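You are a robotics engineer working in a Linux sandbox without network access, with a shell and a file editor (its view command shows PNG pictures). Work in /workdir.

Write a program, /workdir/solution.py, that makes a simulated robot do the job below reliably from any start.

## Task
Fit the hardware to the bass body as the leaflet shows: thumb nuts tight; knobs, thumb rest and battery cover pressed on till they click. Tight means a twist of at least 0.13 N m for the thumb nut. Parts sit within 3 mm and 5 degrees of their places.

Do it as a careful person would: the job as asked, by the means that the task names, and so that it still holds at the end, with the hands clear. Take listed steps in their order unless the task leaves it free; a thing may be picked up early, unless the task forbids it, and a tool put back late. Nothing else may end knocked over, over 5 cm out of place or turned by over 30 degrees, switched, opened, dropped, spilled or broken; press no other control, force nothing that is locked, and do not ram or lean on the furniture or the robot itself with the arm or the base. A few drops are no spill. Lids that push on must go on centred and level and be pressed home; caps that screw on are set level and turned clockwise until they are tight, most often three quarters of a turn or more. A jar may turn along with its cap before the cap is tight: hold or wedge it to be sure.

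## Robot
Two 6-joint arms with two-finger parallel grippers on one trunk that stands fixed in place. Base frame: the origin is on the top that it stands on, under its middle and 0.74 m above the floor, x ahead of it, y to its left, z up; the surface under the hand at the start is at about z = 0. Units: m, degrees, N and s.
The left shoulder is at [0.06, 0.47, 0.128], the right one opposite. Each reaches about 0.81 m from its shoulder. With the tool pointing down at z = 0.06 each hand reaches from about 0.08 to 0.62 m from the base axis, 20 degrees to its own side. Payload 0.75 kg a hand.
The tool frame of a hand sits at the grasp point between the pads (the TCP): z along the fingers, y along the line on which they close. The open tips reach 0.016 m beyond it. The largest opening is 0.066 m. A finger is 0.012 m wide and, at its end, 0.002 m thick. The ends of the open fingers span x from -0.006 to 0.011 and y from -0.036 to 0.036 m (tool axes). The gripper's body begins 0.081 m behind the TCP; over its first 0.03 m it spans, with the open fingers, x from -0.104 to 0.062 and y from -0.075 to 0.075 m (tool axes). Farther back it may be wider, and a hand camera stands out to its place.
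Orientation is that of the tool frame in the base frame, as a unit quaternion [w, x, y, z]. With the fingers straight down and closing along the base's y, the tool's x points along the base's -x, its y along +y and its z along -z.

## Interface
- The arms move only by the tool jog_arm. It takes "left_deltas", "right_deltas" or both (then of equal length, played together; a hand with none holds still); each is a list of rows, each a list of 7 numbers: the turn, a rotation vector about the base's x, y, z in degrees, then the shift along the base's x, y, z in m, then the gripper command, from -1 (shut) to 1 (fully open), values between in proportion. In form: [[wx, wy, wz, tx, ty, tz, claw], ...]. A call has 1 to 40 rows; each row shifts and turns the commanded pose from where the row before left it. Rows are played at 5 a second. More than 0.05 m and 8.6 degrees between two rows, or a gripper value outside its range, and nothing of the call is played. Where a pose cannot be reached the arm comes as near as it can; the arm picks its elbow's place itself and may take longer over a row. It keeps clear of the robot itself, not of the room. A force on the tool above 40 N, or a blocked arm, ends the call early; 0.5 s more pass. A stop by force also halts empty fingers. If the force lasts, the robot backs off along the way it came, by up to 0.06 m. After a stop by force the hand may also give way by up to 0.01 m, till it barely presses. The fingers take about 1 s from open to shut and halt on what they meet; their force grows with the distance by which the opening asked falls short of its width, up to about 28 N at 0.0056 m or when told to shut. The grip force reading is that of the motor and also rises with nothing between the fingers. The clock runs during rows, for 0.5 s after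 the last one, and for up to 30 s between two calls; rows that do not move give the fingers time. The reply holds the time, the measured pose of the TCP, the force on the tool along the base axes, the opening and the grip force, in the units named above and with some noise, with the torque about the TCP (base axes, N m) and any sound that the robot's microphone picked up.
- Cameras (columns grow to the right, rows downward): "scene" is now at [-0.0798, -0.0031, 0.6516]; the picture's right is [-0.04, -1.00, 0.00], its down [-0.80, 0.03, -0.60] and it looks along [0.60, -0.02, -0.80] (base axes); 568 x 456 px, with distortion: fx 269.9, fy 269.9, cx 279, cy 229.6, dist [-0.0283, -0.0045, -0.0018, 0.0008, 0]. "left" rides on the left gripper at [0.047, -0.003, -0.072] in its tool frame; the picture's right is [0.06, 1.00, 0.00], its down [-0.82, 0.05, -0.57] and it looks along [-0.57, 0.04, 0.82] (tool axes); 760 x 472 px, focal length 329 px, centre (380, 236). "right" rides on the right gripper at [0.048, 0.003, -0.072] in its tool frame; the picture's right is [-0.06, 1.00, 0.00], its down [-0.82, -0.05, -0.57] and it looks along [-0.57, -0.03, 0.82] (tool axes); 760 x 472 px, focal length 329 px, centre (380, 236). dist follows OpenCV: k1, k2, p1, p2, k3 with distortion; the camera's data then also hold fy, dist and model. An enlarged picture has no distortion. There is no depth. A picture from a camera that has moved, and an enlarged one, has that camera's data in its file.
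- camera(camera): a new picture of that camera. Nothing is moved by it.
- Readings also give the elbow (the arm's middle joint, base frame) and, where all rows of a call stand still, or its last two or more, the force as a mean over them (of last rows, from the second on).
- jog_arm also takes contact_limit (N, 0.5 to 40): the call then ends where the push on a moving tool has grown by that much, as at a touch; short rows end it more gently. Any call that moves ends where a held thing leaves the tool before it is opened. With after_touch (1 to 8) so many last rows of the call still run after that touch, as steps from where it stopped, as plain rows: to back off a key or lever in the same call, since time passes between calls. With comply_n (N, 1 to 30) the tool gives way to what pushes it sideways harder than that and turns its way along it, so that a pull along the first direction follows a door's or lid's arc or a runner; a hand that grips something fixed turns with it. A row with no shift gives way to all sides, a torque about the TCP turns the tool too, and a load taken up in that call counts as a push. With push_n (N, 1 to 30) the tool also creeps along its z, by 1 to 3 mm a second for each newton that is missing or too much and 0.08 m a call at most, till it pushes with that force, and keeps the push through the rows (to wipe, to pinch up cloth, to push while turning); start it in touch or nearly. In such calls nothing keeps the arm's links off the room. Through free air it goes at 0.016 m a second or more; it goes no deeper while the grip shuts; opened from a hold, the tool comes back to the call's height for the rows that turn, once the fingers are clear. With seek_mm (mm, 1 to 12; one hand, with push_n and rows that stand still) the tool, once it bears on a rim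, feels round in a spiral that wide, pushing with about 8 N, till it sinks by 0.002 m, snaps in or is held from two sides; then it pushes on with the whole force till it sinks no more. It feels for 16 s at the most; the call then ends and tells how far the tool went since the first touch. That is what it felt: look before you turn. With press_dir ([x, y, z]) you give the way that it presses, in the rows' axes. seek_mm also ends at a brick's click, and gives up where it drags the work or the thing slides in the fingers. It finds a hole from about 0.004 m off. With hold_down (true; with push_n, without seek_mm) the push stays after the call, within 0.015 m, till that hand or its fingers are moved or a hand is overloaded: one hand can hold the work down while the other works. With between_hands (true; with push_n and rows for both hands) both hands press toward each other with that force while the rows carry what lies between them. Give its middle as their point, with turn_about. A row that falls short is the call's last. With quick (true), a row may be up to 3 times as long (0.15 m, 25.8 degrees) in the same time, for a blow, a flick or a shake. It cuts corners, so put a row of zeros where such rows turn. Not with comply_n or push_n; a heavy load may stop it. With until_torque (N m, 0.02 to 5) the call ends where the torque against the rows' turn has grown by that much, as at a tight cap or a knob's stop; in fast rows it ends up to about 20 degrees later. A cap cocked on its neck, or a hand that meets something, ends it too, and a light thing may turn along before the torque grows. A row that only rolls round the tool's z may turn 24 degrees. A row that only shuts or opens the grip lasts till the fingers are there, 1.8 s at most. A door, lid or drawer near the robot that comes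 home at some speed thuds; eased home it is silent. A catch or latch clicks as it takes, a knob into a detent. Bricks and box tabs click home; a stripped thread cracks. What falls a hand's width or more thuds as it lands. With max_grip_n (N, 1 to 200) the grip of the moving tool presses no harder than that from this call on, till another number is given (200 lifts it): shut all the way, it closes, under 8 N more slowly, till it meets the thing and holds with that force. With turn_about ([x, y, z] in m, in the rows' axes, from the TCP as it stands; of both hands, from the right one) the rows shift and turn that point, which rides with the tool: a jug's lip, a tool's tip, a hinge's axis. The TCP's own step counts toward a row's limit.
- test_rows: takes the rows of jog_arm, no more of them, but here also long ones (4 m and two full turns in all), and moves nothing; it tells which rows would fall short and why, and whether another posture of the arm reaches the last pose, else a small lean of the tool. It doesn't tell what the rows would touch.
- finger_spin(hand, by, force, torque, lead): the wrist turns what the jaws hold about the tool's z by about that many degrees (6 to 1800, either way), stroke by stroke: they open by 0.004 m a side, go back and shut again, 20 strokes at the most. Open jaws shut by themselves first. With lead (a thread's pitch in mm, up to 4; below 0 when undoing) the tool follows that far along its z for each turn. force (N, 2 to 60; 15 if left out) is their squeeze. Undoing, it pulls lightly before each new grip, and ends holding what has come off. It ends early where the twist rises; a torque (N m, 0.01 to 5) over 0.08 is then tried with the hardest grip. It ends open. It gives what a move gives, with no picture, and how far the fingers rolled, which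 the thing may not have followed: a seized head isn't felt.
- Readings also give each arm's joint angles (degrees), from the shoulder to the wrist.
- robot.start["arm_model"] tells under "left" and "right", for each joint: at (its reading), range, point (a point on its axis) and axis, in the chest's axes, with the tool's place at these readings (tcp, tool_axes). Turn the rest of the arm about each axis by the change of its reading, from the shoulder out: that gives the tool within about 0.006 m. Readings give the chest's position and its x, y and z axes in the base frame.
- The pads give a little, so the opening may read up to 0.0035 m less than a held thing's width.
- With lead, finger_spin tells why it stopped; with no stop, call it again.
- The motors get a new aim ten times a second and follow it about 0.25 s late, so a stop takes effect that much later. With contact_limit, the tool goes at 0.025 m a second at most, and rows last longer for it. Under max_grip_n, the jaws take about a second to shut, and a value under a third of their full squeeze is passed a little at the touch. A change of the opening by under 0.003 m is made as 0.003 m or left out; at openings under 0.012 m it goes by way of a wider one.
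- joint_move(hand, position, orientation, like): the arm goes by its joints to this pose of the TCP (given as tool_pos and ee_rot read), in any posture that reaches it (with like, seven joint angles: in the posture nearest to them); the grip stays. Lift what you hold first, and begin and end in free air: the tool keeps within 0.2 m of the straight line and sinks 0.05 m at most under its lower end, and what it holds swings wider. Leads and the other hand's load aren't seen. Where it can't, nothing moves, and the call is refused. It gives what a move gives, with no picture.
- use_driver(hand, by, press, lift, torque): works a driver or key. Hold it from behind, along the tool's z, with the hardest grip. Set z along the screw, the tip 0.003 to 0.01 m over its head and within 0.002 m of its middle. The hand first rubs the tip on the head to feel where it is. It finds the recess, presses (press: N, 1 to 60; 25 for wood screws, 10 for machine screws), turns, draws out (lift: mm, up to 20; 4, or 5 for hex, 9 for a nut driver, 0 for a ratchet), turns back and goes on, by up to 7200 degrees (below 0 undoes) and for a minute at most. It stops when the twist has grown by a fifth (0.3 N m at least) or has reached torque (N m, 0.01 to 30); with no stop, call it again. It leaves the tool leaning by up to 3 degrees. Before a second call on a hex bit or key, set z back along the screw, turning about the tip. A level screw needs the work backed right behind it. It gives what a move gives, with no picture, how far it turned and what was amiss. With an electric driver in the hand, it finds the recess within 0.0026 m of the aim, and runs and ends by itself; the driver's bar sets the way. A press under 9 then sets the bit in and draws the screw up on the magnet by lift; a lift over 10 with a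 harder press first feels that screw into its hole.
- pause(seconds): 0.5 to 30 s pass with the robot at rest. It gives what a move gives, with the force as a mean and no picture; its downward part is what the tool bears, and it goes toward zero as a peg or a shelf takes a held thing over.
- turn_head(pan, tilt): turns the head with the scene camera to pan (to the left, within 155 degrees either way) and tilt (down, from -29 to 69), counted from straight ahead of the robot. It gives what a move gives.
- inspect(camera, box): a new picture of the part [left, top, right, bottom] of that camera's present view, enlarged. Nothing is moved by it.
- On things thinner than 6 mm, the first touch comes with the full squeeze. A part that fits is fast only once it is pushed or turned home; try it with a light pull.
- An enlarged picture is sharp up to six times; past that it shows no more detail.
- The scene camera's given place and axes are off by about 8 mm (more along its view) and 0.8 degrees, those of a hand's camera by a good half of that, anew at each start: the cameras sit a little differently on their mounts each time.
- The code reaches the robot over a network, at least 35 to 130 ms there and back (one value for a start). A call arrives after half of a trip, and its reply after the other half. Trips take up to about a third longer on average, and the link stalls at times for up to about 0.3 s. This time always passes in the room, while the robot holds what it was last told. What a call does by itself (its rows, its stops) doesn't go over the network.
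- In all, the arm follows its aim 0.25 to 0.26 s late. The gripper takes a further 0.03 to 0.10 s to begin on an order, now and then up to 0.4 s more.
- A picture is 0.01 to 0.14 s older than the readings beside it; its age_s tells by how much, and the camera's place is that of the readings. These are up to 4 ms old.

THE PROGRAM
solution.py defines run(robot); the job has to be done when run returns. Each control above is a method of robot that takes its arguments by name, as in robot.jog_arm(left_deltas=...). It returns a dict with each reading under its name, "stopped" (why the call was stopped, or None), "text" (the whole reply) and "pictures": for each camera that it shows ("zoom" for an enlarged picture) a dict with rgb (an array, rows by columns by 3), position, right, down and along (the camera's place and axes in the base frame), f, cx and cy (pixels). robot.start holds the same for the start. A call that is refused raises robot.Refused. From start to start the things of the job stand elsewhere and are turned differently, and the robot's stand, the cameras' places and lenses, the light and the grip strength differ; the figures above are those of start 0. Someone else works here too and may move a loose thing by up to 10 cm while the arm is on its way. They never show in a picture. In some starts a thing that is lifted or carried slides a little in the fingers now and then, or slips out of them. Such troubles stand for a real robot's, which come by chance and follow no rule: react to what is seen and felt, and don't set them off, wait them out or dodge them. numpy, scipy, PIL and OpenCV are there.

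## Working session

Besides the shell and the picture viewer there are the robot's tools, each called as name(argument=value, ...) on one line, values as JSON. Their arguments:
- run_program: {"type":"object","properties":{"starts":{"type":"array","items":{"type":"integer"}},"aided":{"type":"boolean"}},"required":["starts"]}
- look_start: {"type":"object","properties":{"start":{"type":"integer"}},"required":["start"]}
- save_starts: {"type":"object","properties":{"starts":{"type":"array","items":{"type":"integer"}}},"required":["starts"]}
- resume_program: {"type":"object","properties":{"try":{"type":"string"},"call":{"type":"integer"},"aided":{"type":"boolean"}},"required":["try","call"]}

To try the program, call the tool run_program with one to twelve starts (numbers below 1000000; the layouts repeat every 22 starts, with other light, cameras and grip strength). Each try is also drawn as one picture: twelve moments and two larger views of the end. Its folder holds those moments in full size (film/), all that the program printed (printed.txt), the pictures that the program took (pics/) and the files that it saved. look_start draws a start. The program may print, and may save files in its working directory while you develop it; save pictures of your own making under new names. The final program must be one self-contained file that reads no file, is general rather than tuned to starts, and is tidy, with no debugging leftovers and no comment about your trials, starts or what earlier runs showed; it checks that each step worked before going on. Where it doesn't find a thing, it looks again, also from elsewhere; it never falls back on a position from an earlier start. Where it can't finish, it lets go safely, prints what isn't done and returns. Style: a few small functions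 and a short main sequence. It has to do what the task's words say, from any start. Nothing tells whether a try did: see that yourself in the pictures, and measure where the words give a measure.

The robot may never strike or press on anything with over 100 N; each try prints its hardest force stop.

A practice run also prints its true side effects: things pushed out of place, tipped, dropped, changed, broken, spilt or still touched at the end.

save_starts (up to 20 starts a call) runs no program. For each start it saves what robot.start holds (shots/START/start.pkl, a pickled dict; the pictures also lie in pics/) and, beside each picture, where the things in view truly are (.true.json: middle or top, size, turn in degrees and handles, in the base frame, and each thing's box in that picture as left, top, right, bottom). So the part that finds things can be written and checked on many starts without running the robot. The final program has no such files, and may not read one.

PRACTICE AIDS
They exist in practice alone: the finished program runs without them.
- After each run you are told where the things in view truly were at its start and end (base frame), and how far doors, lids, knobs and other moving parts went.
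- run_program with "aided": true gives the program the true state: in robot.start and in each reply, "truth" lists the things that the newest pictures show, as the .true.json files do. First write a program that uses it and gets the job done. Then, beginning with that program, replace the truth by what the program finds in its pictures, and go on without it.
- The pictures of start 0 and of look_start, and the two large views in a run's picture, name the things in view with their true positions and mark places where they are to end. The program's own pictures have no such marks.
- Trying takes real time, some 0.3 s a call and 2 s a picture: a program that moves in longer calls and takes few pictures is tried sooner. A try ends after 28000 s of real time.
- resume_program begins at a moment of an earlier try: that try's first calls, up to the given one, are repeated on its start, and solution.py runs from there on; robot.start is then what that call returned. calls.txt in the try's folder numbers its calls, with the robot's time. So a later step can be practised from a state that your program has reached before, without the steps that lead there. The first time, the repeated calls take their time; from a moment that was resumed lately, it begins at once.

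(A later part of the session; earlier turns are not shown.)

```bash
cd /workdir && cat src/a_geometry.py src/b_shapes.py src/c_edges.py src/d_kit.py
```

```text
"""Fits the hardware to the bass body in the leaflet's order.

Lengths are in mm and angles in radians unless a name says otherwise. Poses are 4 x 4 matrices.
"""
from contextlib import suppress
from dataclasses import dataclass, field, replace
from itertools import product

import cv2
import numpy as np
from scipy import ndimage, optimize
from scipy.spatial.transform import Rotation

DEG = np.pi / 180
UP = np.array([0.0, 0.0, 1.0])


class Trouble(Exception):
    """A step did not work."""


# ---------------------------------------------------------------- poses

def pose_of(rotation=None, position=(0, 0, 0)):
    pose = np.eye(4)
    if rotation is not None:
        pose[:3, :3] = rotation
    pose[:3, 3] = position
    return pose


def turn(vector):
    return cv2.Rodrigues(np.array(vector, float))[0]


def upright(x=0.0, y=0.0, z=0.0, yaw=0.0):
    return pose_of(turn([0, 0, yaw]), (x, y, z))


def twist(step):
    """The pose that turns by step[:3] and shifts by step[3:]."""
    return pose_of(turn(step[:3]), step[3:])


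def inverse(pose):
    return pose_of(pose[:3, :3].T, -pose[:3, :3].T @ pose[:3, 3])


def carry(pose, points):
    """Points moved by a pose, or by each of several."""
    shift = pose[:3, 3] if pose.ndim == 2 else pose[..., None, :3, 3]
    return np.asarray(points, float) @ np.swapaxes(pose[..., :3, :3], -1, -2) + shift


def gap(goal, pose):
    """The turn and the shift, in the outer frame's axes, that take pose to goal."""
    return np.r_[Rotation.from_matrix(goal[:3, :3] @ pose[:3, :3].T).as_rotvec(), goal[:3, 3] - pose[:3, 3]]


def moved(pose, step):
    """The pose after a turn about its own origin and a shift, both in the outer frame's axes."""
    return pose_of(turn(step[:3]) @ pose[:3, :3], pose[:3, 3] + step[3:])


def raised(pose, height):
    return pose_of(pose[:3, :3], pose[:3, 3] + height * UP)


def yaw_of(pose):
    return np.arctan2(pose[1, 0], pose[0, 0])


def tilt_of(pose):
    return np.arccos(np.clip(pose[..., 2, 2], -1, 1))


def norm(vector):
    return float(np.linalg.norm(vector))


def spread(turn_deg, shift):
    """Standard deviations of a pose; each argument is one number or three."""
    return np.r_[np.broadcast_to(turn_deg, 3) * DEG, np.broadcast_to(shift, 3)]


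# ---------------------------------------------------------------- shapes

def loop(length, width, radius, z, x=0.0, y=0.0):
    """The corners of a level rectangle with rounded corners, anticlockwise."""
    radius = max(min(radius, length / 2, width / 2), 0.01)
    arc = np.linspace(0, np.pi / 2, int(2 + 2.5 * np.sqrt(radius)))
    points = []
    for quarter, signs in enumerate(((1, 1), (-1, 1), (-1, -1), (1, -1))):
        angles = arc + quarter * np.pi / 2
        middle = np.array([x, y]) + np.array(signs) * [length / 2 - radius, width / 2 - radius]
        points.append(middle + radius * np.c_[np.cos(angles), np.sin(angles)])
    points = np.vstack(points)
    return np.c_[points, np.full(len(points), z)]


def circle(diameter, z, x=0.0, y=0.0):
    return loop(diameter, diameter, diameter / 2, z, x, y)


def block(length, width, radius, bottom, top, fillet=0.0, x=0.0, y=0.0):
    """Points whose hull is an upright block with rounded corners and a filleted top."""
    loops = [loop(length, width, radius, bottom, x, y)]
    for angle in np.linspace(0, np.pi / 2, 4 if fillet else 1):
        inset = fillet * (1 - np.cos(angle))
        loops.append(loop(length - 2 * inset, width - 2 * inset, radius - inset,
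                          top - fillet * (1 - np.sin(angle)), x, y))
    return np.vstack(loops)


def post(diameter, bottom, top, fillet=0.0, x=0.0, y=0.0):
    return block(diameter, diameter, diameter / 2, bottom, top, fillet, x, y)


@dataclass
class Shape:
    """Convex solids from the lowest up, and closed lines on faces that look up and on faces that look down."""
    solids: list
    marks: list = field(default_factory=list)
    under: list = field(default_factory=list)
    mouth: np.ndarray = None  # a corner of the mouth of the pocket that it is sunk in


def fingers(opening):
    """The two finger wedges in the tool frame."""
    wedge = np.array([(-1.85, 0.27, 15.5), (8.15, 0.27, 15.5), (-1.85, 1.9, 15.5), (8.15, 1.9, 15.5),
                      (19.4, 6.3, -38), (19.4, 23.3, -38), (-18.9, 4.4, -38), (-18.9, 23.3, -38)])
    wedge[:, 1] += opening / 2
    return [wedge, wedge * [1, -1, 1]]


def knuckles(opening):
    """The thick upper parts of the fingers in the tool frame."""
    knuckle = np.array([(x, y + opening / 2, z) for x, z in ((20, -36), (-19, -36), (32, -47), (-26, -55), (30, -58))
                        for y in (4.5, 26)])
    return [knuckle, knuckle * [1, -1, 1]]


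# ---------------------------------------------------------------- fitting shapes to pictures

class View:
    """An undistorted picture, its camera's pose, and the pixels that are known to be hidden."""

    def __init__(self, picture, pose):
        self.picture, self.rgb, self.pose = picture, picture["rgb"], pose
        self.f, self.centre = picture["f"], np.array([picture["cx"], picture["cy"]])
        self.smooth = cv2.GaussianBlur(self.rgb.astype(np.float32), (0, 0), 0.8)
        self.hidden = np.zeros(self.rgb.shape[:2], np.uint8)

    def project(self, points):
        local = (points - self.pose[:3, 3]) @ self.pose[:3, :3]
        return local[..., :2] / np.maximum(local[..., 2:], 1.0) * self.f + self.centre

    def cast(self, pixels, z):
        """The points at height z that the pixels show."""
        pixels = np.asarray(pixels, float)
        rays = np.insert((pixels - self.centre) / self.f, 2, 1.0, axis=-1) @ self.pose[:3, :3].T
        return self.pose[:3, 3] + rays * (z - self.pose[2, 3]) / rays[..., 2:]

    def slid(self, pose, rise):
        """The pose, slid along the line of sight till it is so much higher."""
        return moved(pose, np.r_[0, 0, 0, rise * (pose[:3, 3] - self.pose[:3, 3]) / (pose[2, 3] - self.pose[2, 3])])

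    def scale(self, point):
        """Pixels per mm at a point."""
        return self.f / max((point - self.pose[:3, 3]) @ self.pose[:3, 2], 1.0)

    def shows(self, pixels, border=3):
        height, width = self.hidden.shape
        x, y = np.moveaxis(np.rint(pixels).astype(int), -1, 0)
        within = (x >= border) & (x < width - border) & (y >= border) & (y < height - border)
        return within & (self.hidden[np.clip(y, 0, height - 1), np.clip(x, 0, width - 1)] == 0)

    def hide(self, solids, pose, margin=1.0):
        for solid in solids:
            points = carry(pose, solid)
            hull = cv2.convexHull(np.rint(self.project(points)).astype(np.int32))
            cv2.fillConvexPoly(self.hidden, hull, 1)
            cv2.polylines(self.hidden, [hull], True, 1, int(2 * margin * self.scale(points.mean(0))) + 1)

    def sample(self, pixels):
        return cv2.remap(self.smooth, pixels.astype(np.float32), None, cv2.INTER_CUBIC,
                         borderMode=cv2.BORDER_REPLICATE)


def along_loop(points, pixels, spacing):
    """Evenly spaced points of a closed line, and the line's outward normals in the picture."""
    steps = np.roll(pixels, -1, 0) - pixels
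    lengths = np.hypot(*steps.T) + 1e-9
    ends = np.cumsum(lengths)
    count = int(np.clip(ends[-1] / spacing, 6, 400))
    at = (np.arange(count) + 0.5) * ends[-1] / count
    side = np.searchsorted(ends, at)
    share = 1 - (ends[side] - at) / lengths[side]
    sense = np.sign(np.sum(pixels[:, 0] * steps[:, 1] - pixels[:, 1] * steps[:, 0]))
    normals = sense * np.c_[steps[side, 1], -steps[side, 0]] / lengths[side, None]
    return points[side] + share[:, None] * (np.roll(points, -1, 0) - points)[side], normals


def depth_inside(hull, pixels):
    """How far pixels lie inside a convex polygon."""
    sides = np.roll(hull, -1, 0) - hull
    sides /= np.hypot(*sides.T)[:, None] + 1e-9
    offsets = pixels[:, None] - hull
    return (sides[:, 0] * offsets[..., 1] - sides[:, 1] * offsets[..., 0]).min(1)


def outline(view, shape, pose, spacing):
    """Visible edge points in the shape's frame, and their normals in the picture."""
    hulls, curves, eye = [], [], carry(inverse(pose), view.pose[:3, 3])
    for solid in shape.solids if eye[2] > 0 else shape.solids[::-1]:
        pixels = view.project(carry(pose, solid))
        corners = cv2.convexHull(pixels.astype(np.float32), returnPoints=False).ravel()
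        hulls.append(pixels[corners])
        curves.append((solid[corners], pixels[corners], len(hulls)))
    for mark in shape.marks:
        if eye[2] > mark[0, 2] + 0.15 * norm(eye):
            level = sum(solid[:, 2].max() < mark[0, 2] + 0.5 for solid in shape.solids)
            curves.append((mark, view.project(carry(pose, mark)), level))
    if eye[2] < -0.15 * norm(eye):
        curves += [(mark, view.project(carry(pose, mark)), len(hulls)) for mark in shape.under]
    found = []
    for points, pixels, level in curves:
        points, normals = along_loop(points, pixels, spacing)
        pixels = view.project(carry(pose, points))
        inside = np.array([depth_inside(hull, pixels) for hull in hulls]).reshape(len(hulls), len(points))
        keep = (inside[level:] < -0.5).all(0)
        if shape.mouth is not None:
            depth = shape.mouth[2] - points[:, 2:]
            crossing = points + (eye - points) * depth / (eye[2] - points[:, 2:])
            keep &= (depth[:, 0] < -1.5) | (np.abs(crossing[:, :2]) < shape.mouth[:2] - 1).all(1)
        found.append((points[keep], normals[keep]))
    return [np.concatenate(column) for column in zip(*found)]


def contrast(change, level):
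    """The strength of a colour change against the local brightness; changes of hue count more."""
    relative = change / (level + 25)
    grey = relative.mean(-1)
    return np.sqrt(grey ** 2 + 3 * ((relative - grey[..., None]) ** 2).sum(-1))


def edge_peaks(view, pixels, normals, reach):
    """Places and strengths of the edges that cross each normal within reach."""
    steps = np.arange(-reach - 2, reach + 3)
    lines = pixels[:, None] + steps[:, None] * normals[:, None]
    tangents = 1.5 * normals[:, None, ::-1] * [1, -1]
    profile = sum(view.sample(lines + side * tangents) for side in (-1, 0, 1)) / 3
    level = ndimage.uniform_filter1d(profile, 13, axis=1)
    strength = contrast(profile[:, 2:] - profile[:, :-2], level[:, 1:-1])
    slope = np.linalg.norm(profile[:, 2:] - profile[:, :-2], axis=2)
    before, here, after = slope[:, :-2], slope[:, 1:-1], slope[:, 2:]
    peak = (here > before) & (here >= after) & view.shows(lines[:, 2:-2])
    places = steps[2:-2] + peak * (after - before) / (2 * np.maximum(2 * here - before - after, 1e-6))
    return places, strength[:, 1:-1] * peak


def pixel_rates(view, points, normals, origin):
    """Motion of points along their normals per unit turn about the origin and per unit shift."""
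    local = (points - view.pose[:3, 3]) @ view.pose[:3, :3]
    rates = np.c_[normals, -(normals * local[:, :2]).sum(1) / local[:, 2]] * view.f / local[:, 2:]
    rates = rates @ view.pose[:3, :3].T
    return np.c_[np.cross(points - origin, rates), rates]


@dataclass
class Fit:
    pose: np.ndarray
    support: float = 0.0  # share of the outline in view that lies on edges
    strength: float = 0.0  # mean contrast along it
    seen: float = 0.0  # share of the outline that is in view
    length: float = 0.0  # length of the outline in view
    all_round: float = 0.0  # the support in the direction in which it is weakest

    @property
    def quality(self):
        return self.support + self.strength

    @property
    def evidence(self):
        return (0.6 * self.support + 0.4 * self.all_round - 0.4) * self.length


def refine(view, shape, pose, doubt, reach, axes=None, start=None):
    """Fits a pose to the edges within reach (mm); doubt is how far it may leave the given one along axes."""
    to_world = np.kron(np.eye(2), np.eye(3) if axes is None else axes) * doubt
    prior, pose = pose, pose if start is None else start
    scale = view.scale(pose[:3, 3])
    spacing = np.clip(scale, 2.5, 6)
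    for width in np.geomspace(max(reach * scale, 2), 2, 4):
        points, normals = outline(view, shape, pose, spacing)
        points = carry(pose, points)
        shown = view.shows(view.project(points))
        if shown.sum() < 8:
            return Fit(pose)
        points, normals = points[shown], normals[shown]
        places, strengths = edge_peaks(view, view.project(points), normals, int(1.5 * width) + 1)
        rates = pixel_rates(view, points, normals, pose[:3, 3]) @ to_world
        known = np.linalg.solve(to_world, gap(pose, prior))
        step, rows = np.zeros(6), np.arange(len(points))
        for blur in np.linspace(0.7, 0.35, 4) * width:
            misses = places - (rates @ step)[:, None]
            best = np.argmax(strengths * np.exp(-0.5 * (misses / blur) ** 2), 1)
            firm = strengths[rows, best] ** 2 / (strengths[rows, best] ** 2 + 0.05 ** 2)
            weights = 0.3 * firm / (1 + (misses[rows, best] / blur) ** 2) ** 2
            step = np.linalg.solve(rates.T * weights @ rates + np.eye(6),
                                   rates.T @ (weights * places[rows, best]) - known)
        pose = moved(pose, to_world @ step)
    close = np.exp(-0.5 * (misses[rows, best] / max(0.8, 0.25 * scale)) ** 2)
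    facing = (normals @ circle(2, 0)[:, :2].T) ** 4
    return Fit(pose, np.mean(close * firm), np.mean(close * np.minimum(strengths[rows, best], 0.6)), shown.mean(),
               len(points) * spacing / scale, np.min(close * firm @ facing / (facing.sum(0) + 1)))


def edge_maps(view, pixel, half, shrink):
    """Edge evidence in eight directions around a pixel, in a picture shrunk by a whole factor."""
    size = 2 * int(half / shrink) + 1
    grid = np.stack(np.meshgrid(*2 * [(np.arange(size * shrink) - (size * shrink - 1) / 2)]), -1) + pixel
    patch = cv2.resize(view.sample(grid), (size, size), interpolation=cv2.INTER_AREA)
    level = cv2.blur(patch, (5, 5))
    dx, dy = cv2.Sobel(patch, -1, 1, 0) / 4, cv2.Sobel(patch, -1, 0, 1) / 4
    angles = np.arange(8) * np.pi / 8
    strength = np.array([contrast(dx * np.cos(a) + dy * np.sin(a), level) for a in angles])
    total = strength.max(0)
    ridge = total / (cv2.dilate(total, np.ones((3, 3))) + 1e-6)
    evidence = (strength / (total + 1e-6)) ** 6 * ridge ** 2 * total ** 2 / (total ** 2 + 0.07 ** 2)
    shown = view.shows(grid[shrink // 2::shrink, shrink // 2::shrink])
    return np.where(shown, evidence, 0.15).astype(np.float32)


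def search(view, shape, poses, radius, step=1.0, count=3):
    """The best few of the given poses when each is slid about within radius on its level."""
    centre = poses[0][:3, 3]
    scale = view.scale(centre)
    shrink = max(1, round(step * scale))
    extent = max(np.linalg.norm(points, axis=1).max() for points in shape.solids + shape.marks)
    middle = view.project(centre)
    maps = edge_maps(view, middle, min(1.5 * scale * (radius + extent), 500), shrink)
    size = maps.shape[1]
    ticks = np.arange(-int(radius / step), int(radius / step) + 1) * step
    shifts = np.array([(x, y, 0) for x in ticks for y in ticks if np.hypot(x, y) <= radius], np.float32)
    results = []
    for pose in poses:
        points, normals = outline(view, shape, pose, max(2.5, scale * extent / 12))
        pixels = view.project(shifts[:, None] + carry(pose, points))
        cells = np.clip(np.rint((pixels - middle) / shrink).astype(int) + size // 2, 0, size - 1)
        bins = np.rint(np.arctan2(normals[:, 1], normals[:, 0]) * 8 / np.pi).astype(int) % 8
        scores = maps[bins, cells[..., 1], cells[..., 0]].mean(1)
        for _ in range(count):
            best = scores.argmax()
            results.append((scores[best], moved(pose, np.r_[0, 0, 0, shifts[best]])))
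            scores[np.linalg.norm(shifts - shifts[best], axis=1) < 2.5 * step] = 0
    results.sort(key=lambda result: -result[0])
    return [pose for _, pose in results[:count]]


# ---------------------------------------------------------------- the kit

# The body's frame lies on its top face in the middle of the first pickup pocket, x toward the tail.
BODY_TOP = 40.0
BODY_RIM = np.array([
    (-172, 92), (-166, 104), (-150, 112), (-87, 118), (-31, 104), (0, 102), (20, 108), (93, 132), (135, 136),
    (170, 132), (200, 122), (222, 105), (234, 60), (240, -10), (236, -63), (222, -120), (214, -130), (196, -140),
    (140, -148), (71, -138), (45, -132), (0, -113), (-30, -112), (-85, -117), (-110, -112), (-122, -99),
    (-114, -87), (-85, -79), (-75, -62), (-85, -46), (-122, -36), (-124, 0), (-122, 34), (-104, 48), (-104, 62),
    (-124, 67), (-150, 78)], float)
BODY_SLOPES = [loop(90, 64, 4, 0, -94, 0), np.array([(170, 140, 0), (245, 140, 0), (245, 20, 0)], float)]
POCKETS = [(loop(39, 101, 3, 0), 14), (loop(39, 101, 3, 0, 85), 14), (loop(49.4, 27.4, 0, 0, 99, 98), 22),
           (loop(107, 28, 3, 0, 123, -101), 13)]
STUDS = ([post(6, 0, 16, 1, x, -101) for x in (51, 195)] + [post(6, 0, 13, 1, 177, y) for y in (-58, 58)]
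         + [post(5, 0, 8, 1, x, 70) for x in (-1, 31)])
BODY = Shape([], [rim for rim, _ in POCKETS])

SHAFTS = (-38, 0, 38)
STRINGS = (-28.5, -9.5, 9.5, 28.5)
SHAPES = {
    "battery": Shape([block(45.2, 26.2, 1.5, 0, 17.5, 0.7, x=-1.6)], [loop(0, 23, 0, 17.5, x=9.9)]),
    "preamp": Shape([block(50, 26, 1, 0, 17.5, 1)], [circle(9, 17.8, x) for x in (-12, 12)]),
    "pickup": Shape([block(38, 100, 4, 0, 27.9, 1.5)], [circle(8.3, 28.2, x, y) for x in (-8.5, 8.5) for y in STRINGS]),
    "control plate": Shape([block(170, 37.8, 12, 12, 20, 0.8)] + [post(10.7, 20, 22, 0, x) for x in SHAFTS]
                           + [post(5.9, 22, 32, 0.7, x) for x in SHAFTS],
                           [circle(6.8, 20, x) for x in (-72, 72)]),
    "bridge plate": Shape([block(52, 138, 4.5, 0, 5, 0.5), block(52, 84, 2.5, 5, 12, 0.7)],
                          [circle(6.6, 5, 0, y) for y in (-58, 58)] + [loop(30.8, 14.8, 0, 12, 0, y) for y in STRINGS]),
    "thumb nut": Shape([post(13, 0, 5.5), np.vstack([post(20.2, 5.5, 14.6), circle(19, 16)])],
                       [circle(6.8, 16), circle(19, 16)], [circle(6.8, 0)]),
    "saddle": Shape([block(30, 14, 1, 0, 16.7, 1)],
                    [loop(27, 2, 0, 16.8)] + [circle(2.6, 16.8, x, y) for x in (-8, 8) for y in (-3.6, 3.6)]),
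    "knob": Shape([np.vstack([post(19.5, 0, 15.1), circle(13, 16.7), circle(5, 17.9)])],
                  [circle(19.5, 15.1)], [circle(19.5, 0), circle(6.8, 0)]),
    "thumb rest": Shape([block(52, 14, 4, 0, 14.5, 1.6)], [circle(5.7, 14.6, x) for x in (-16, 16)]),
    "battery cover": Shape([block(48, 26, 1, 0, 3.2), block(58, 36, 3, 3.2, 11.4, 1)]),
}


@dataclass(eq=False)
class Kind:
    """What is common to parts of one name. Their frame lies in the middle of their foot."""
    name: str
    colour: str
    ways: int  # turns about z in which it looks and fits the same; 0 if it is round
    places: list  # x, y and z of its foot in the body's frame
    travel: float  # how far above its place it first meets the body
    entered: float  # how far above its place it is safely on its way in
    tips: float  # height of the fingertips above its foot
    sink: float = 0.5  # how far it may slide home by itself when the fingers can follow no farther
    pocket: tuple = None  # length and width of its pocket's mouth, and how far below that its foot lies
    fixing: str = "lay"
    plate: str = None  # the plate that carries it
    pad: tuple = None  # where on its top to press, if not on the middle

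    def __post_init__(self):
        self.shape = SHAPES[self.name]
        self.points = np.vstack(self.shape.solids + [np.zeros(3)])
        self.high = np.abs(self.points).max(0)
        self.low = self.high * [-1, -1, 0]
        self.size, self.middle = self.high - self.low, (self.high + self.low) / 2
        self.pad = self.pad or (0, 0, self.high[2])
        self.places = [upright(*place) for place in self.places]
        self.turns = np.array([upright(yaw=2 * np.pi * i / (self.ways or 12)) for i in range(self.ways or 12)])
        tumbles = [(0, 0), (2, 0), (1, 0), (0, 1), (-1, 0), (0, -1)][:{0: 3, 1: 6, 2: 4}[self.ways]]
        self.rests = [self.resting(turn(np.r_[quarters, 0] * np.pi / 2)) for quarters in tumbles]
        self.on_side = self.rests[2 if self.size[0] < WIDEST_GRASP else 3]

    def showing(self, height):
        """Its shape when it stands so high above its place."""
        if self.pocket is None:
            return self.shape
        return replace(self.shape, mouth=np.multiply(self.pocket, (0.5, 0.5, 1)) - height * UP)

    def resting(self, rotation):
        """Its pose when it is turned so and rests on the origin."""
        return pose_of(rotation, UP * (np.abs(rotation[2]) @ self.size / 2) - rotation @ self.middle)


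WIDEST_GRASP = 60
NUT_PITCH, NUT_DROP = 1.0, 6.2
KINDS = [
    Kind("battery", "red", 1, [(99, 98, -21)], 21, 17, 11, sink=14, pocket=(49.4, 27.4, 21)),
    Kind("preamp", "blue", 2, [(123, -101, -32)], 32, 15, 11, sink=10, pocket=(107, 28, 32)),
    Kind("pickup", "black", 2, [(0, 0, -14), (85, 0, -14)], 14, 9, 17, pocket=(39, 101, 14)),
    Kind("control plate", "pale", 2, [(123, -101, -12)], 16, 6, 11, sink=3, pad=(19, 0, 20)),
    Kind("bridge plate", "pale", 2, [(177, 0, 0)], 13, 6, 3),
    Kind("thumb nut", "brass", 0, [(51, -101, 8), (195, -101, 8), (177, -58, 5), (177, 58, 5)], 8, 7, 5.5,
         fixing="screw"),
    Kind("saddle", "brass", 2, [(177, y, 5) for y in STRINGS], 7, 4, 9, pocket=(30.8, 14.8, 7), plate="bridge plate"),
    Kind("knob", "black", 0, [(123 + x, -101, 10.5) for x in SHAFTS], 9.5, 7, 5, fixing="click", plate="control plate"),
    Kind("thumb rest", "black", 2, [(15, 70, 0)], 8, 5, 5, fixing="click"),
    Kind("battery cover", "black", 2, [(99, 98, -3.2)], 3.2, 2.6, 5.5, pocket=(49.4, 27.4, 3.2), fixing="click"),
]


@dataclass(eq=False)
class Part:
    kind: Kind
    pose: np.ndarray
    place: np.ndarray = None  # where in the body's frame it has been fitted
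    foot: float = NUT_DROP  # of a nut: how far it has still to be screwed down, counted by its turns


LEAFLET = np.array([(x, y, z) for x, z in ((0, 0), (151, 262)) for y in (-212, 212)], float)
SHOULDERS = {"left": np.array([60.0, 470.0]), "right": np.array([60.0, -470.0])}
ROBOT_FEET = [post(100, 0, 60)] + [post(diameter, 0, top, 0, *shoulder) for shoulder in SHOULDERS.values()
                                   for diameter, top in ((215, 15), (150, 80), (100, 160))]
```

```bash
cd /workdir && cat src/e_body.py src/f_parts.py src/g_arm.py
```

```text
# ---------------------------------------------------------------- finding the body

def join_tiles(tiles, pose):
    """One view made of overlapping enlarged pictures from one camera, their exposures matched."""
    f = max(tile["f"] for tile in tiles)
    boxes = [np.r_[-tile["cx"], -tile["cy"], tile["rgb"].shape[1] - tile["cx"], tile["rgb"].shape[0] - tile["cy"]]
             * f / tile["f"] for tile in tiles]
    low, high = np.min(boxes, 0)[:2], np.max(boxes, 0)[2:]
    size = tuple((high - low).astype(int))
    total, weight = np.zeros(size[::-1] + (3,), np.float32), np.full(size[::-1] + (1,), 1e-6, np.float32)
    for tile, box in zip(tiles, boxes):
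        warp = np.c_[np.eye(2) * f / tile["f"], box[:2] - low]
        rgb = cv2.warpAffine(tile["rgb"].astype(np.float32), warp, size, flags=cv2.INTER_CUBIC)
        inner = np.pad(np.ones(np.subtract(tile["rgb"].shape[:2], 6), np.uint8), 3)
        share = cv2.warpAffine(cv2.distanceTransform(inner, cv2.DIST_L1, 3), warp, size)[..., None]
        both = ((share > 1) & (weight > 1))[..., 0]
        if both.any():
            rgb *= (total[both] / weight[both]).mean(0) / rgb[both].mean(0)
        total += rgb * share
        weight += share
    view = View({"rgb": np.clip(total / weight, 0, 255).astype(np.uint8), "f": f, "cx": -low[0], "cy": -low[1]}, pose)
    view.hidden[weight[..., 0] < 1] = 1
    return view


def flatten(view, image, frame, corner, size, cell):
    """The image resampled on the plane z = 0 of a frame; columns go along its x and rows along its y."""
    lens = np.array([[view.f, 0, view.centre[0]], [0, view.f, view.centre[1]], [0, 0, 1]])
    cells = np.array([[cell, 0, corner[0]], [0, cell, corner[1]], [0, 0, 0], [0, 0, 1]])
    warp = lens @ (inverse(view.pose) @ frame)[:3] @ cells
    flat = cv2.warpPerspective(image, warp, size, flags=cv2.INTER_LINEAR | cv2.WARP_INVERSE_MAP)
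    shown = cv2.warpPerspective(1 - view.hidden, warp, size, flags=cv2.INTER_NEAREST | cv2.WARP_INVERSE_MAP)
    ahead = warp[2, 0] * np.arange(size[0]) + warp[2, 1] * np.arange(size[1])[:, None] + warp[2, 2] > 10
    return flat, (shown > 0) & ahead


def paint(image, points, corner, cell, value):
    cv2.fillPoly(image, [np.rint((points[:, :2] - corner) / cell * 8).astype(np.int32)], value, shift=3)


def guess_body(view):
    """The body's rough pose, from its amber colour and its outline."""
    corner, cell = np.array([0, -450]), 4
    flat, _ = flatten(view, view.smooth, upright(z=BODY_TOP), corner, (175, 225), cell)
    amber = np.log((flat[..., 0] + 10) / (flat[..., 2] + 10))
    amber = np.clip(amber - np.median(amber), 0, 0.4)
    rim = np.c_[BODY_RIM, np.zeros(len(BODY_RIM))]
    guesses = []
    for yaw in np.arange(0, 360, 3) * DEG:
        stamp = np.zeros((141, 141), np.float32)
        paint(stamp, carry(upright(yaw=yaw), rim), -70 * cell, cell, 1)
        stamp -= 0.7 * cv2.dilate(stamp, np.ones((13, 13)))
        _, score, _, place = cv2.minMaxLoc(cv2.filter2D(amber, -1, stamp, borderType=cv2.BORDER_CONSTANT))
        guesses.append((score, *(corner + cell * np.array(place)), BODY_TOP, yaw))
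    return upright(*max(guesses)[1:])


def find_body(view):
    """The bare body's pose, from its pockets."""
    guess = guess_body(view)
    poses = [guess @ upright(z=z, yaw=yaw * DEG) for yaw in np.arange(-4, 4.1) for z in (-15, 0, 15)]
    fits = [refine(view, BODY, pose, spread(1, 10), 3) for pose in search(view, BODY, poses, 20, 2, 4)]
    return max(fits, key=lambda fit: fit.support)


def levelled(camera, body):
    """The camera's and the body's poses, moved together so that the body lies level on the table."""
    level = upright(*body[:2, 3], BODY_TOP, yaw_of(body))
    return level @ inverse(body) @ camera, level


class Grain:
    """The wood grain of the body's top, by which any camera that sees it can be placed."""
    CORNER, SPAN = np.array([-190.0, -180.0]), np.array([470, 350])
    COARSE, FINE = 1.2, 0.4

    def __init__(self, view, body):
        self.maps = {}
        for cell in (self.COARSE, self.FINE):
            top = np.zeros((self.SPAN / cell).astype(int)[::-1], np.uint8)
            paint(top, BODY_RIM, self.CORNER, cell, 1)
            for patch in BODY_SLOPES:
                paint(top, patch, self.CORNER, cell, 0)
            top = cv2.distanceTransform(top, cv2.DIST_L2, 3) * cell > 8
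            view.hide(STUDS + [rim for rim, _ in POCKETS], body, 2)
            self.maps[cell] = self.figure(view, body, cell, top)

    def figure(self, view, body, cell, top=True):
        """The fine detail of the top as the view shows it, and where it is valid."""
        image = cv2.GaussianBlur(view.rgb[..., :2].mean(2, np.float32), (0, 0),
                                 np.clip(0.4 * cell * view.f / norm(view.pose[2, 3] - BODY_TOP), 0.3, 3))
        grey, valid = flatten(view, np.log(image + 10), body, self.CORNER, tuple((self.SPAN / cell).astype(int)), cell)
        valid = (valid & top).astype(np.float32)
        near, wide = (cv2.GaussianBlur(grey * valid, (0, 0), width / cell)
                      / (cv2.GaussianBlur(valid, (0, 0), width / cell) + 1e-6) for width in (0.4, 3))
        return (near - wide) * valid, valid

    def match(self, view, body, cell, half, reach):
        """Points of the top and the pixels at which the view shows them."""
        known, known_valid = self.maps[cell]
        seen, seen_valid = self.figure(view, body, cell, known_valid > 0 if reach < 10 else True)
        whole = cv2.blur(known_valid * seen_valid, (2 * half + 1,) * 2) > (0.97 if reach < 10 else 0.75)
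        edge, pairs = half + reach, []
        places = np.argwhere(whole[edge:-edge:half, edge:-edge:half]) * half + edge
        places = places[::len(places) // 500 + 1]
        for y, x in places:
            scores = cv2.matchTemplate(seen[y - edge:y + edge + 1, x - edge:x + edge + 1],
                                       known[y - half:y + half + 1, x - half:x + half + 1], cv2.TM_CCOEFF_NORMED)
            _, best, _, (i, j) = cv2.minMaxLoc(scores)
            if best > 0.55 and 0 < i < 2 * reach and 0 < j < 2 * reach:
                pairs.append((x, y, *(np.array([x + i, y + j]) - reach + summit(scores[j - 1:j + 2, i - 1:i + 2]))))
        pairs = np.array(pairs, float).reshape(-1, 2, 2)
        if len(pairs) >= 8:
            _, agree = cv2.findHomography(pairs[:, 0], pairs[:, 1], cv2.RANSAC, 2.0 if cell > 1 else 1.0)
            pairs = pairs[(agree.ravel() > 0) & (agree.sum() > 0.2 * len(places) or reach > 9)]
        points = np.insert(pairs * cell + self.CORNER, 2, 0, axis=2)
        return points[:, 0], view.project(carry(body, points[:, 1]))

    def search(self, view, body, reach=40):
        """The body's pose, slid and turned on its level, at which its grain agrees best with the view."""
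        known, _ = self.maps[self.COARSE]
        known, edge, results = np.clip(known, -0.04, 0.04), int(reach / self.COARSE), []
        for yaw in np.arange(-8, 8.1) * DEG:
            seen, valid = self.figure(view, body @ upright(yaw=yaw), self.COARSE)
            seen = np.clip(seen, -0.04, 0.04)
            shared, power = (cv2.matchTemplate(np.pad(image, edge), pattern, cv2.TM_CCORR)
                             for image, pattern in ((seen, known), (valid, known ** 2)))
            _, score, _, place = cv2.minMaxLoc(shared / np.sqrt(np.maximum(power, 0) + 0.2))
            results.append((score, yaw, *(np.array(place) - edge) * self.COARSE))
        _, yaw, x, y = max(results)
        return body @ upright(yaw=yaw) @ upright(x, y)

    def place_camera(self, view, body, doubt, rough=False):
        """Corrects the view's pose against the body; returns how many patches of grain agree."""
        stages = [(self.COARSE, 12, 30), (self.COARSE, 10, 6)] * rough + [(self.FINE, 10, 9), (self.FINE, 10, 4)]
        given = view.pose
        for stage in stages:
            points, pixels = self.match(view, body, *stage)
            if len(points) < 8:
                view.pose = given
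                return 0
            points = carry(body, points)
            noise = 0.2 * stage[0] / self.FINE * view.scale(points.mean(0)) * max(1, np.sqrt(len(points) / 30))

            def misses(step):
                view.pose = moved(given, step * doubt)
                return np.r_[(view.project(points) - pixels).ravel() / noise, step]

            misses(optimize.least_squares(misses, gap(view.pose, given) / doubt, loss="soft_l1").x)
        return len(points)


def summit(values):
    """Where the paraboloid through 3 x 3 values peaks, from their middle."""
    slope = np.array([values[1, 2] - values[1, 0], values[2, 1] - values[0, 1]]) / 2
    skew = (values[2, 2] + values[0, 0] - values[0, 2] - values[2, 0]) / 4
    bend = np.array([[values[1, ::2].sum(), skew], [skew, values[::2, 1].sum()]]) - np.eye(2) * 2.00001 * values[1, 1]
    return np.clip(-np.linalg.solve(bend, slope), -1, 1)


# ---------------------------------------------------------------- finding the room and the loose parts

def find_leaflet(view):
    shape = Shape([LEAFLET])
    poses = search(view, shape, [upright(550, 0, 0, yaw * DEG) for yaw in np.arange(-15, 15.1, 1.5)], 220, 5, 4)
    fits = [refine(view, shape, pose, spread((0.1, 0.1, 3), (20, 20, 0.5)), 8) for pose in poses]
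    return max(fits, key=lambda fit: fit.support)


def find_table(view):
    """The y of the table's right and left edges and the x of its far one, each seen as a dark crease."""
    def crease(corner, size, axis):
        grey, shown = flatten(view, np.log(view.smooth.mean(2) + 10), np.eye(4), corner, size, 2)
        dip = ndimage.gaussian_filter1d(grey, 2.5, axis=1 - axis, order=2)
        dip *= ndimage.minimum_filter(shown, 15)
        return corner[axis] + 2 * np.argmax(np.clip(dip, -0.01, 0.01).mean(axis))

    return crease((250, -760), (200, 110), 1), crease((250, 480), (200, 110), 1), crease((660, -560), (90, 550), 0)


def colour_maps(view):
    """For each colour of the kit, how well each pixel has it, judged against the table around it."""
    small = cv2.resize(view.rgb, None, fx=0.25, fy=0.25, interpolation=cv2.INTER_AREA)
    covered = cv2.resize(view.hidden, small.shape[1::-1], interpolation=cv2.INTER_NEAREST)
    small = small[tuple(ndimage.distance_transform_edt(covered, return_distances=False, return_indices=True))]
    table = cv2.resize(cv2.medianBlur(small, 2 * int(view.f / 45) + 1), view.rgb.shape[1::-1])
    r, g, b = np.moveaxis(np.log((view.smooth + 10) / (table + np.float32(10))), 2, 0)
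    light, cool, green = (r + g + b) / 3, b - r, g - (r + b) / 2

    def above(value, low, high):
        return np.clip((value - low) / (high - low), 0, 1) * (view.hidden == 0)

    maps = {"black": above(-light, 0.5, 0.9) * above(cool, -0.5, -0.3) * above(-cool, -0.9, -0.6),
            "blue": above(cool, 0.6, 0.9),
            "brass": above(-cool, 0.15, 0.45) * above(green, -0.05, 0.05),
            "pale": above(cool, 0.06, 0.14) * above(light, -1.1, -0.8) * above(-cool, -0.9, -0.6),
            "red": above(-green, 0.25, 0.45) * above(-cool, 0.2, 0.5)}
    return maps


def silhouette(view, points, margin=0):
    mask = np.zeros_like(view.hidden)
    hull = cv2.convexHull(np.rint(view.project(points)).astype(np.int32))
    cv2.fillConvexPoly(mask, hull, 1)
    if margin:
        cv2.polylines(mask, [hull], True, 1, int(2 * margin * view.scale(points.mean(0))) + 1)
    return (mask > 0) & (view.hidden == 0)


def colour_match(view, kind, pose, maps):
    """Near 1 where the part's colour fills its outline and ends there."""
    colour = np.maximum(maps["red"], maps["pale"]) if kind.colour == "red" else maps[kind.colour]
    points = carry(pose, np.vstack(kind.shape.solids[:2]))
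    inside = silhouette(view, points)
    around = silhouette(view, points, 5) & ~silhouette(view, points, 1.5)
    if not inside.any() or not around.any():
        return 0.0
    return min(1.0, 0.25 + colour[inside].mean()) * (1 - colour[around].mean()) ** 2


def seeds(view, kind, maps, count):
    """The pixels around which the part's colour is thickest."""
    width = 8 if kind.colour == "red" else np.sqrt(kind.size[0] * kind.size[1]) / 3
    blur = width * view.f / 800
    density = cv2.GaussianBlur(maps[kind.colour], (0, 0), blur)
    peaks = np.argwhere((density == cv2.dilate(density, np.ones((int(2 * blur),) * 2))) & (density > 0.1))
    return peaks[np.argsort(-density[tuple(peaks.T)])[:count], ::-1]


def yaws_of(kind, step, rest=np.eye(4)):
    """Yaws that tell the poses of a resting part apart, spaced so that its ends move by about the step."""
    ways = kind.ways if abs(rest[2, 2]) > 0.5 else 1
    if not ways:
        return [0.0]
    return np.linspace(0, 2 * np.pi / ways, int(np.pi * kind.size.max() / step / ways), endpoint=False)


def find_kind(view, kind, count, maps):
    """Up to count poses of parts of one kind that stand on the table, with their scores."""
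    found = []
    mark = upright(-16) if kind.colour == "red" else np.eye(4)
    for pixel in seeds(view, kind, maps, count + 6):
        x, y, _ = view.cast(pixel, 0.7 * kind.high[2])
        poses = [upright(x, y, 0, yaw) @ mark for yaw in yaws_of(kind, 2.5)]
        poses = search(view, kind.shape, poses, 6 + kind.size[:2].max() / 4, 1.5)
        fits = [refine(view, kind.shape, pose, spread((0.1, 0.1, 4), (5, 5, 1)), 2) for pose in poses]
        found += [(fit.support * colour_match(view, kind, fit.pose, maps) * fit.seen ** 0.5, fit.pose) for fit in fits]
    best = []
    for score, pose in sorted(found, key=lambda entry: -entry[0]):
        if score > 0.25 and all(norm(pose[:2, 3] - other[:2, 3]) > 0.9 * kind.size[:2].min() for _, other in best):
            best.append((score, pose))
    return best[:count]


def find_any_way_up(view, kind, point, radius, step):
    """Fits of a part that rests or leans anyhow near a point, the likeliest first."""
    fits = []
    for rest in kind.rests:
        poses = [upright(*point, yaw) @ rest for yaw in yaws_of(kind, 2 * step, rest)]
        fits += [refine(view, kind.shape, pose, spread(4, 5), 2 * step)
                 for pose in search(view, kind.shape, poses, radius, step, 4)]
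    return sorted(fits, key=lambda fit: -fit.evidence)


def find_leaning(view, kind, fit):
    """The given fit, or a clearly better one in which the part leans."""
    pivot = pose_of(None, carry(fit.pose, kind.middle))
    fits = []
    for x, y in product(range(-36, 37, 12), repeat=2):
        leant = pivot @ twist(np.r_[x * DEG, y * DEG, 0, 0, 0, 0]) @ inverse(pivot) @ fit.pose
        fits += [refine(view, kind.shape, pose, spread(10, 8), 3) for pose in search(view, kind.shape, [leant], 6, 1, 1)]
    best = max(fits, key=lambda other: other.evidence)
    return best if best.support > fit.support + 0.08 else fit


# ---------------------------------------------------------------- the arms

UPPER_ARM, FOREARM, WRIST_TO_TCP, SHOULDER_HEIGHT = np.array([59.55, 0.0, 300.0]), 300.0, 200.0, 128.0
JOINT_LOW = np.array([-170, -100, 19, -120, 15, -170]) * DEG
JOINT_HIGH = np.array([170, 68.5, 170, 120, 122, 170]) * DEG
FULL_OPENING = 66.0
TIPS = np.array([3.2, 0.0, 15.5])
FINGERS_DOWN = np.diag([-1.0, 1.0, -1.0, 1.0])


def about(axis, angles):
    """Rotation matrices about the y axis (1) or the z axis (2), for any number of angles."""
    i, j = (2, 0) if axis == 1 else (0, 1)
    matrices = np.zeros(np.shape(angles) + (3, 3))
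    matrices[..., axis, axis] = 1
    matrices[..., i, i] = matrices[..., j, j] = np.cos(angles)
    matrices[..., j, i], matrices[..., i, j] = np.sin(angles), -np.sin(angles)
    return matrices


def forward(shoulder, joints):
    """The tool's pose, and the places of the upper arm's bend, the elbow and the wrist."""
    q = np.moveaxis(joints, -1, 0)
    upper = about(2, q[0]) @ about(1, q[1])
    fore = upper @ about(1, q[2])
    hand = fore @ about(2, q[3]) @ about(1, q[4]) @ about(2, q[5])
    elbow = shoulder + upper @ UPPER_ARM
    wrist = elbow + FOREARM * fore[..., 2]
    pose = np.zeros(hand.shape[:-2] + (4, 4))
    pose[..., :3, :3], pose[..., :3, 3], pose[..., 3, 3] = hand, wrist + WRIST_TO_TCP * hand[..., 2], 1
    return pose, (shoulder + UPPER_ARM[2] * upper[..., 2], elbow, wrist)


def solve_joints(shoulder, poses):
    """Elbow-up joint angles for tool poses; a pose that is too far gets a straight arm."""
    x, y, z = np.moveaxis(poses[..., :3, 3] - WRIST_TO_TCP * poses[..., :3, 2] - shoulder, -1, 0)
    upper, bend = norm(UPPER_ARM), np.arctan2(UPPER_ARM[0], UPPER_ARM[2])
    fold = np.arccos(np.clip((x * x + y * y + z * z - upper ** 2 - FOREARM ** 2) / (2 * upper * FOREARM), -1, 1))
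    waist = np.arctan2(y, x)
    lift = np.arctan2(np.hypot(x, y), z) - np.arctan2(FOREARM * np.sin(fold), upper + FOREARM * np.cos(fold)) - bend
    hand = np.swapaxes(about(2, waist) @ about(1, lift + fold + bend), -1, -2) @ poses[..., :3, :3]
    return np.stack([waist, lift, fold + bend, np.arctan2(hand[..., 1, 2], hand[..., 0, 2]),
                     np.arccos(np.clip(hand[..., 2, 2], -1, 1)), np.arctan2(hand[..., 2, 1], -hand[..., 2, 0])], -1)


def picture_pose(picture):
    axes = Rotation.from_matrix(np.array([picture["right"], picture["down"], picture["along"]]).T)
    return pose_of(axes.as_matrix(), 1000 * np.array(picture["position"]))


class Arm:
    """One arm. Its joints are soft, so it knows how they are read, how they sag and how they stick."""
    SAG = np.array([0, 0, 1.15, 0, -0.55, 0]) * DEG
    STICK = np.array([0.14, 0.72, 0.25, 0.15, 0.05, 0.13]) * DEG
    RUN_UP = np.array([1, 1.5, 3.5, -2.5, -3, 2]) * DEG

    def __init__(self, robot, hand):
        self.robot, self.hand = robot, hand
        self.signs = np.array([1, 1, 1, 1, 1, 1] if hand == "right" else [-1, 1, 1, -1, 1, -1])
        self.nominal_shoulder = np.r_[SHOULDERS[hand], SHOULDER_HEIGHT]
        self.shoulder, self.offsets = self.nominal_shoulder, np.zeros(6)
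        self.take_reading(robot.start)
        self.mount = inverse(forward(self.shoulder, self.read)[0]) @ picture_pose(robot.start["pictures"][hand])
        self.eye = self.mount
        self.slack, self.claw = np.zeros(6), FULL_OPENING
        self.held, self.grip = None, None
        self.aimed, self.clicks = self.tool[:3, :3], 0
        self.mishaps = []  # tool poses at which a step has failed

    def take_reading(self, reply):
        """Notes the joint angles, made more exact than they are rounded by the reading of the tool's pose."""
        self.reply, self.opening = reply, 1000 * reply[self.hand + "_grip_width"]
        rounded = np.delete(reply[self.hand + "_joint angles"], 2) * DEG * self.signs
        rotation = Rotation.from_quat(np.roll(reply[self.hand + "_ee_rot"], -1)).as_matrix()
        poses = forward(self.nominal_shoulder, rounded + np.vstack([np.zeros(6), 1e-4 * np.eye(6)]))[0]
        rates = np.array([gap(other, poses[0]) / 1e-4 / spread(0.07, 0.1) for other in poses[1:]])
        miss = gap(pose_of(rotation, 1000 * np.array(reply[self.hand + "_tool_pos"])), poses[0]) / spread(0.07, 0.1)
        self.read = rounded + np.linalg.solve(rates @ rates.T + np.eye(6) / (0.05 * DEG) ** 2, rates @ miss)

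    @property
    def joints(self):
        return self.read + self.offsets

    @property
    def tool(self):
        return forward(self.shoulder, self.joints)[0]

    def solve(self, poses):
        return solve_joints(self.shoulder, poses)

    def room_to_move(self, joints):
        """The least angle that is left to a joint's limit, as commanded or in truth."""
        both = np.stack([joints, joints - self.offsets - self.SAG])
        return np.minimum(both - JOINT_LOW, JOINT_HIGH - both).min((0, -1))

    def call(self, control, **arguments):
        try:
            self.take_reading(getattr(self.robot, control)(**arguments))
        except self.robot.Refused as refusal:
            raise Trouble(f"{control} was refused: {refusal}") from refusal
        self.clicks += any(sound in str(self.reply.get("heard")) for sound in ("snap", "click"))
        return self.reply

    def jump(self, pose):
        """Moves by the joints to a pose, as it is read."""
        orientation = np.roll(Rotation.from_matrix(pose[:3, :3]).as_quat(), 1)
        self.call("joint_move", hand=self.hand, position=(pose[:3, 3] / 1000).tolist(), orientation=orientation.tolist())
        self.aimed = pose[:3, :3]

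    def play(self, steps, **options):
        """Plays steps of the commanded pose; returns whether the torque that was asked for has ended them."""
        rows = np.insert(np.array(steps) / spread(1, 1000), 6, 2 * self.claw / FULL_OPENING - 1, axis=1).tolist()
        for step in steps:
            self.aimed = turn(step[:3]) @ self.aimed
        for first in range(0, len(rows), 40):
            stopped = self.call("jog_arm", **{self.hand + "_deltas": rows[first:first + 40]}, **options)["stopped"]
            if stopped and "torque grew" in stopped:
                return True
            if stopped:
                raise Trouble(stopped)
        return False

    def follow(self, path):
        """Moves through joint angles, one per row, allowing for the play in each joint."""
        aims, slack, last = [self.joints + self.slack * self.STICK], self.slack, self.joints
        for joints in path:
            slack = np.clip(slack + (joints - last) / self.STICK * 4, -1, 1)
            aims.append(joints + slack * self.STICK)
            last = joints
        poses = forward(self.nominal_shoulder, np.array(aims) - self.offsets - self.SAG)[0]
        self.slack, steps = slack, []
        for before, after in zip(poses, poses[1:]):
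            step = gap(after, before)
            count = int(max(norm(step[:3]) / (8.4 * DEG), norm(step[3:]) / 48)) + 1
            steps += [step / count] * count
        self.play(steps + [np.zeros(6)])

    def glide(self, goal, pace=8):
        """Moves the tool along a straight line by about pace mm a row, easing in at the end."""
        start = self.tool
        step = gap(goal, start)
        shares = eased(max(norm(step[3:]) / pace, norm(step[:3]) / (4 * DEG)))
        self.follow(self.solve(np.array([moved(start, share * step) for share in shares])))

    def settle(self, goal, within, tries=5):
        """Runs up to the goal from one side again and again till the tool stands over it within so many mm."""
        joints = self.solve(goal)
        run_up = self.RUN_UP * [1, 1, np.clip((joints[2] - JOINT_LOW[2]) / self.RUN_UP[2], 0.3, 1), 1, 1, 1]
        for attempt in range(tries):
            gain = 1 if attempt == 0 or norm(miss[3:5]) > 2 else 0.7 / np.sqrt(attempt)
            aim = self.joints + gain * (joints - self.joints)
            away = [self.joints + share * (aim - run_up - self.joints) for share in (0.5, 1, 1)]
            self.follow(away + [aim - (1 - share) * run_up for share in eased(3)])
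            miss = gap(goal, self.tool)
            if norm(miss[3:5]) < within and abs(miss[5]) < 2.5 and norm(miss[:3]) < max(within, 0.6) * DEG:
                break
        return miss

    def relax(self):
        """Brings the command to the middle of the joints' play, so that the tool stays put when it is shaken."""
        aims = np.array([self.joints + self.slack * self.STICK, self.joints])
        before, after = forward(self.nominal_shoulder, aims - self.offsets - self.SAG)[0]
        self.slack = np.zeros(6)
        self.play([gap(after, before)])

    def roll(self, angle, pace=23.5 * DEG, wait=0, **options):
        """Turns the last joint alone to an angle, after so many rows; returns whether a torque stopped it."""
        rows = int(abs(angle - self.read[5]) / pace) + 1
        axis = self.aimed[:, 2]
        stopped = self.play([np.zeros(6)] * wait + [np.r_[axis * (angle - self.read[5]) / rows, 0, 0, 0]] * rows, **options)
        if stopped:
            self.aimed = turn(axis * (self.read[5] - angle)) @ self.aimed
        return stopped

    def push(self, force, rows):
        self.play(np.zeros((rows, 6)), push_n=force, press_dir=[0, 0, -1])

    def set_opening(self, opening, **options):
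        self.claw = min(opening, FULL_OPENING)
        self.play(np.zeros((1, 6)), **options)

    def look(self, around=None, zoom=1.0):
        """A view from the hand's camera with the fingers marked as hidden; enlarged around a point if asked."""
        if zoom == 1:
            picture = self.robot.camera(camera=self.hand)["pictures"][self.hand]
        else:
            plain = View(self.robot.start["pictures"][self.hand], self.tool @ self.eye)
            picture = enlarge(self.robot, self.hand, plain.project(around), plain.rgb.shape, zoom)
        return self.view(picture)

    def view(self, picture):
        view = View(picture, self.tool @ self.eye)
        view.hide(fingers(self.opening) + knuckles(self.opening), self.tool, 0.4)
        return view


def eased(rows):
    """Shares of a way, one per row, that start gently and end slowly."""
    time = np.linspace(0, 1, int(1.5 * rows) + 3)[1:]
    return 1 - (1 - time) ** 2 * (1 + 2 * time)


def enlarge(robot, camera, pixel, shape, zoom):
    size = np.array(shape[1::-1])
    half = size / zoom / 2
    middle = np.clip(pixel, half, size - half)
    box = [int(edge) for edge in np.r_[middle - half, middle + half]]
    return robot.inspect(camera=camera, box=box)["pictures"]["zoom"]
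```

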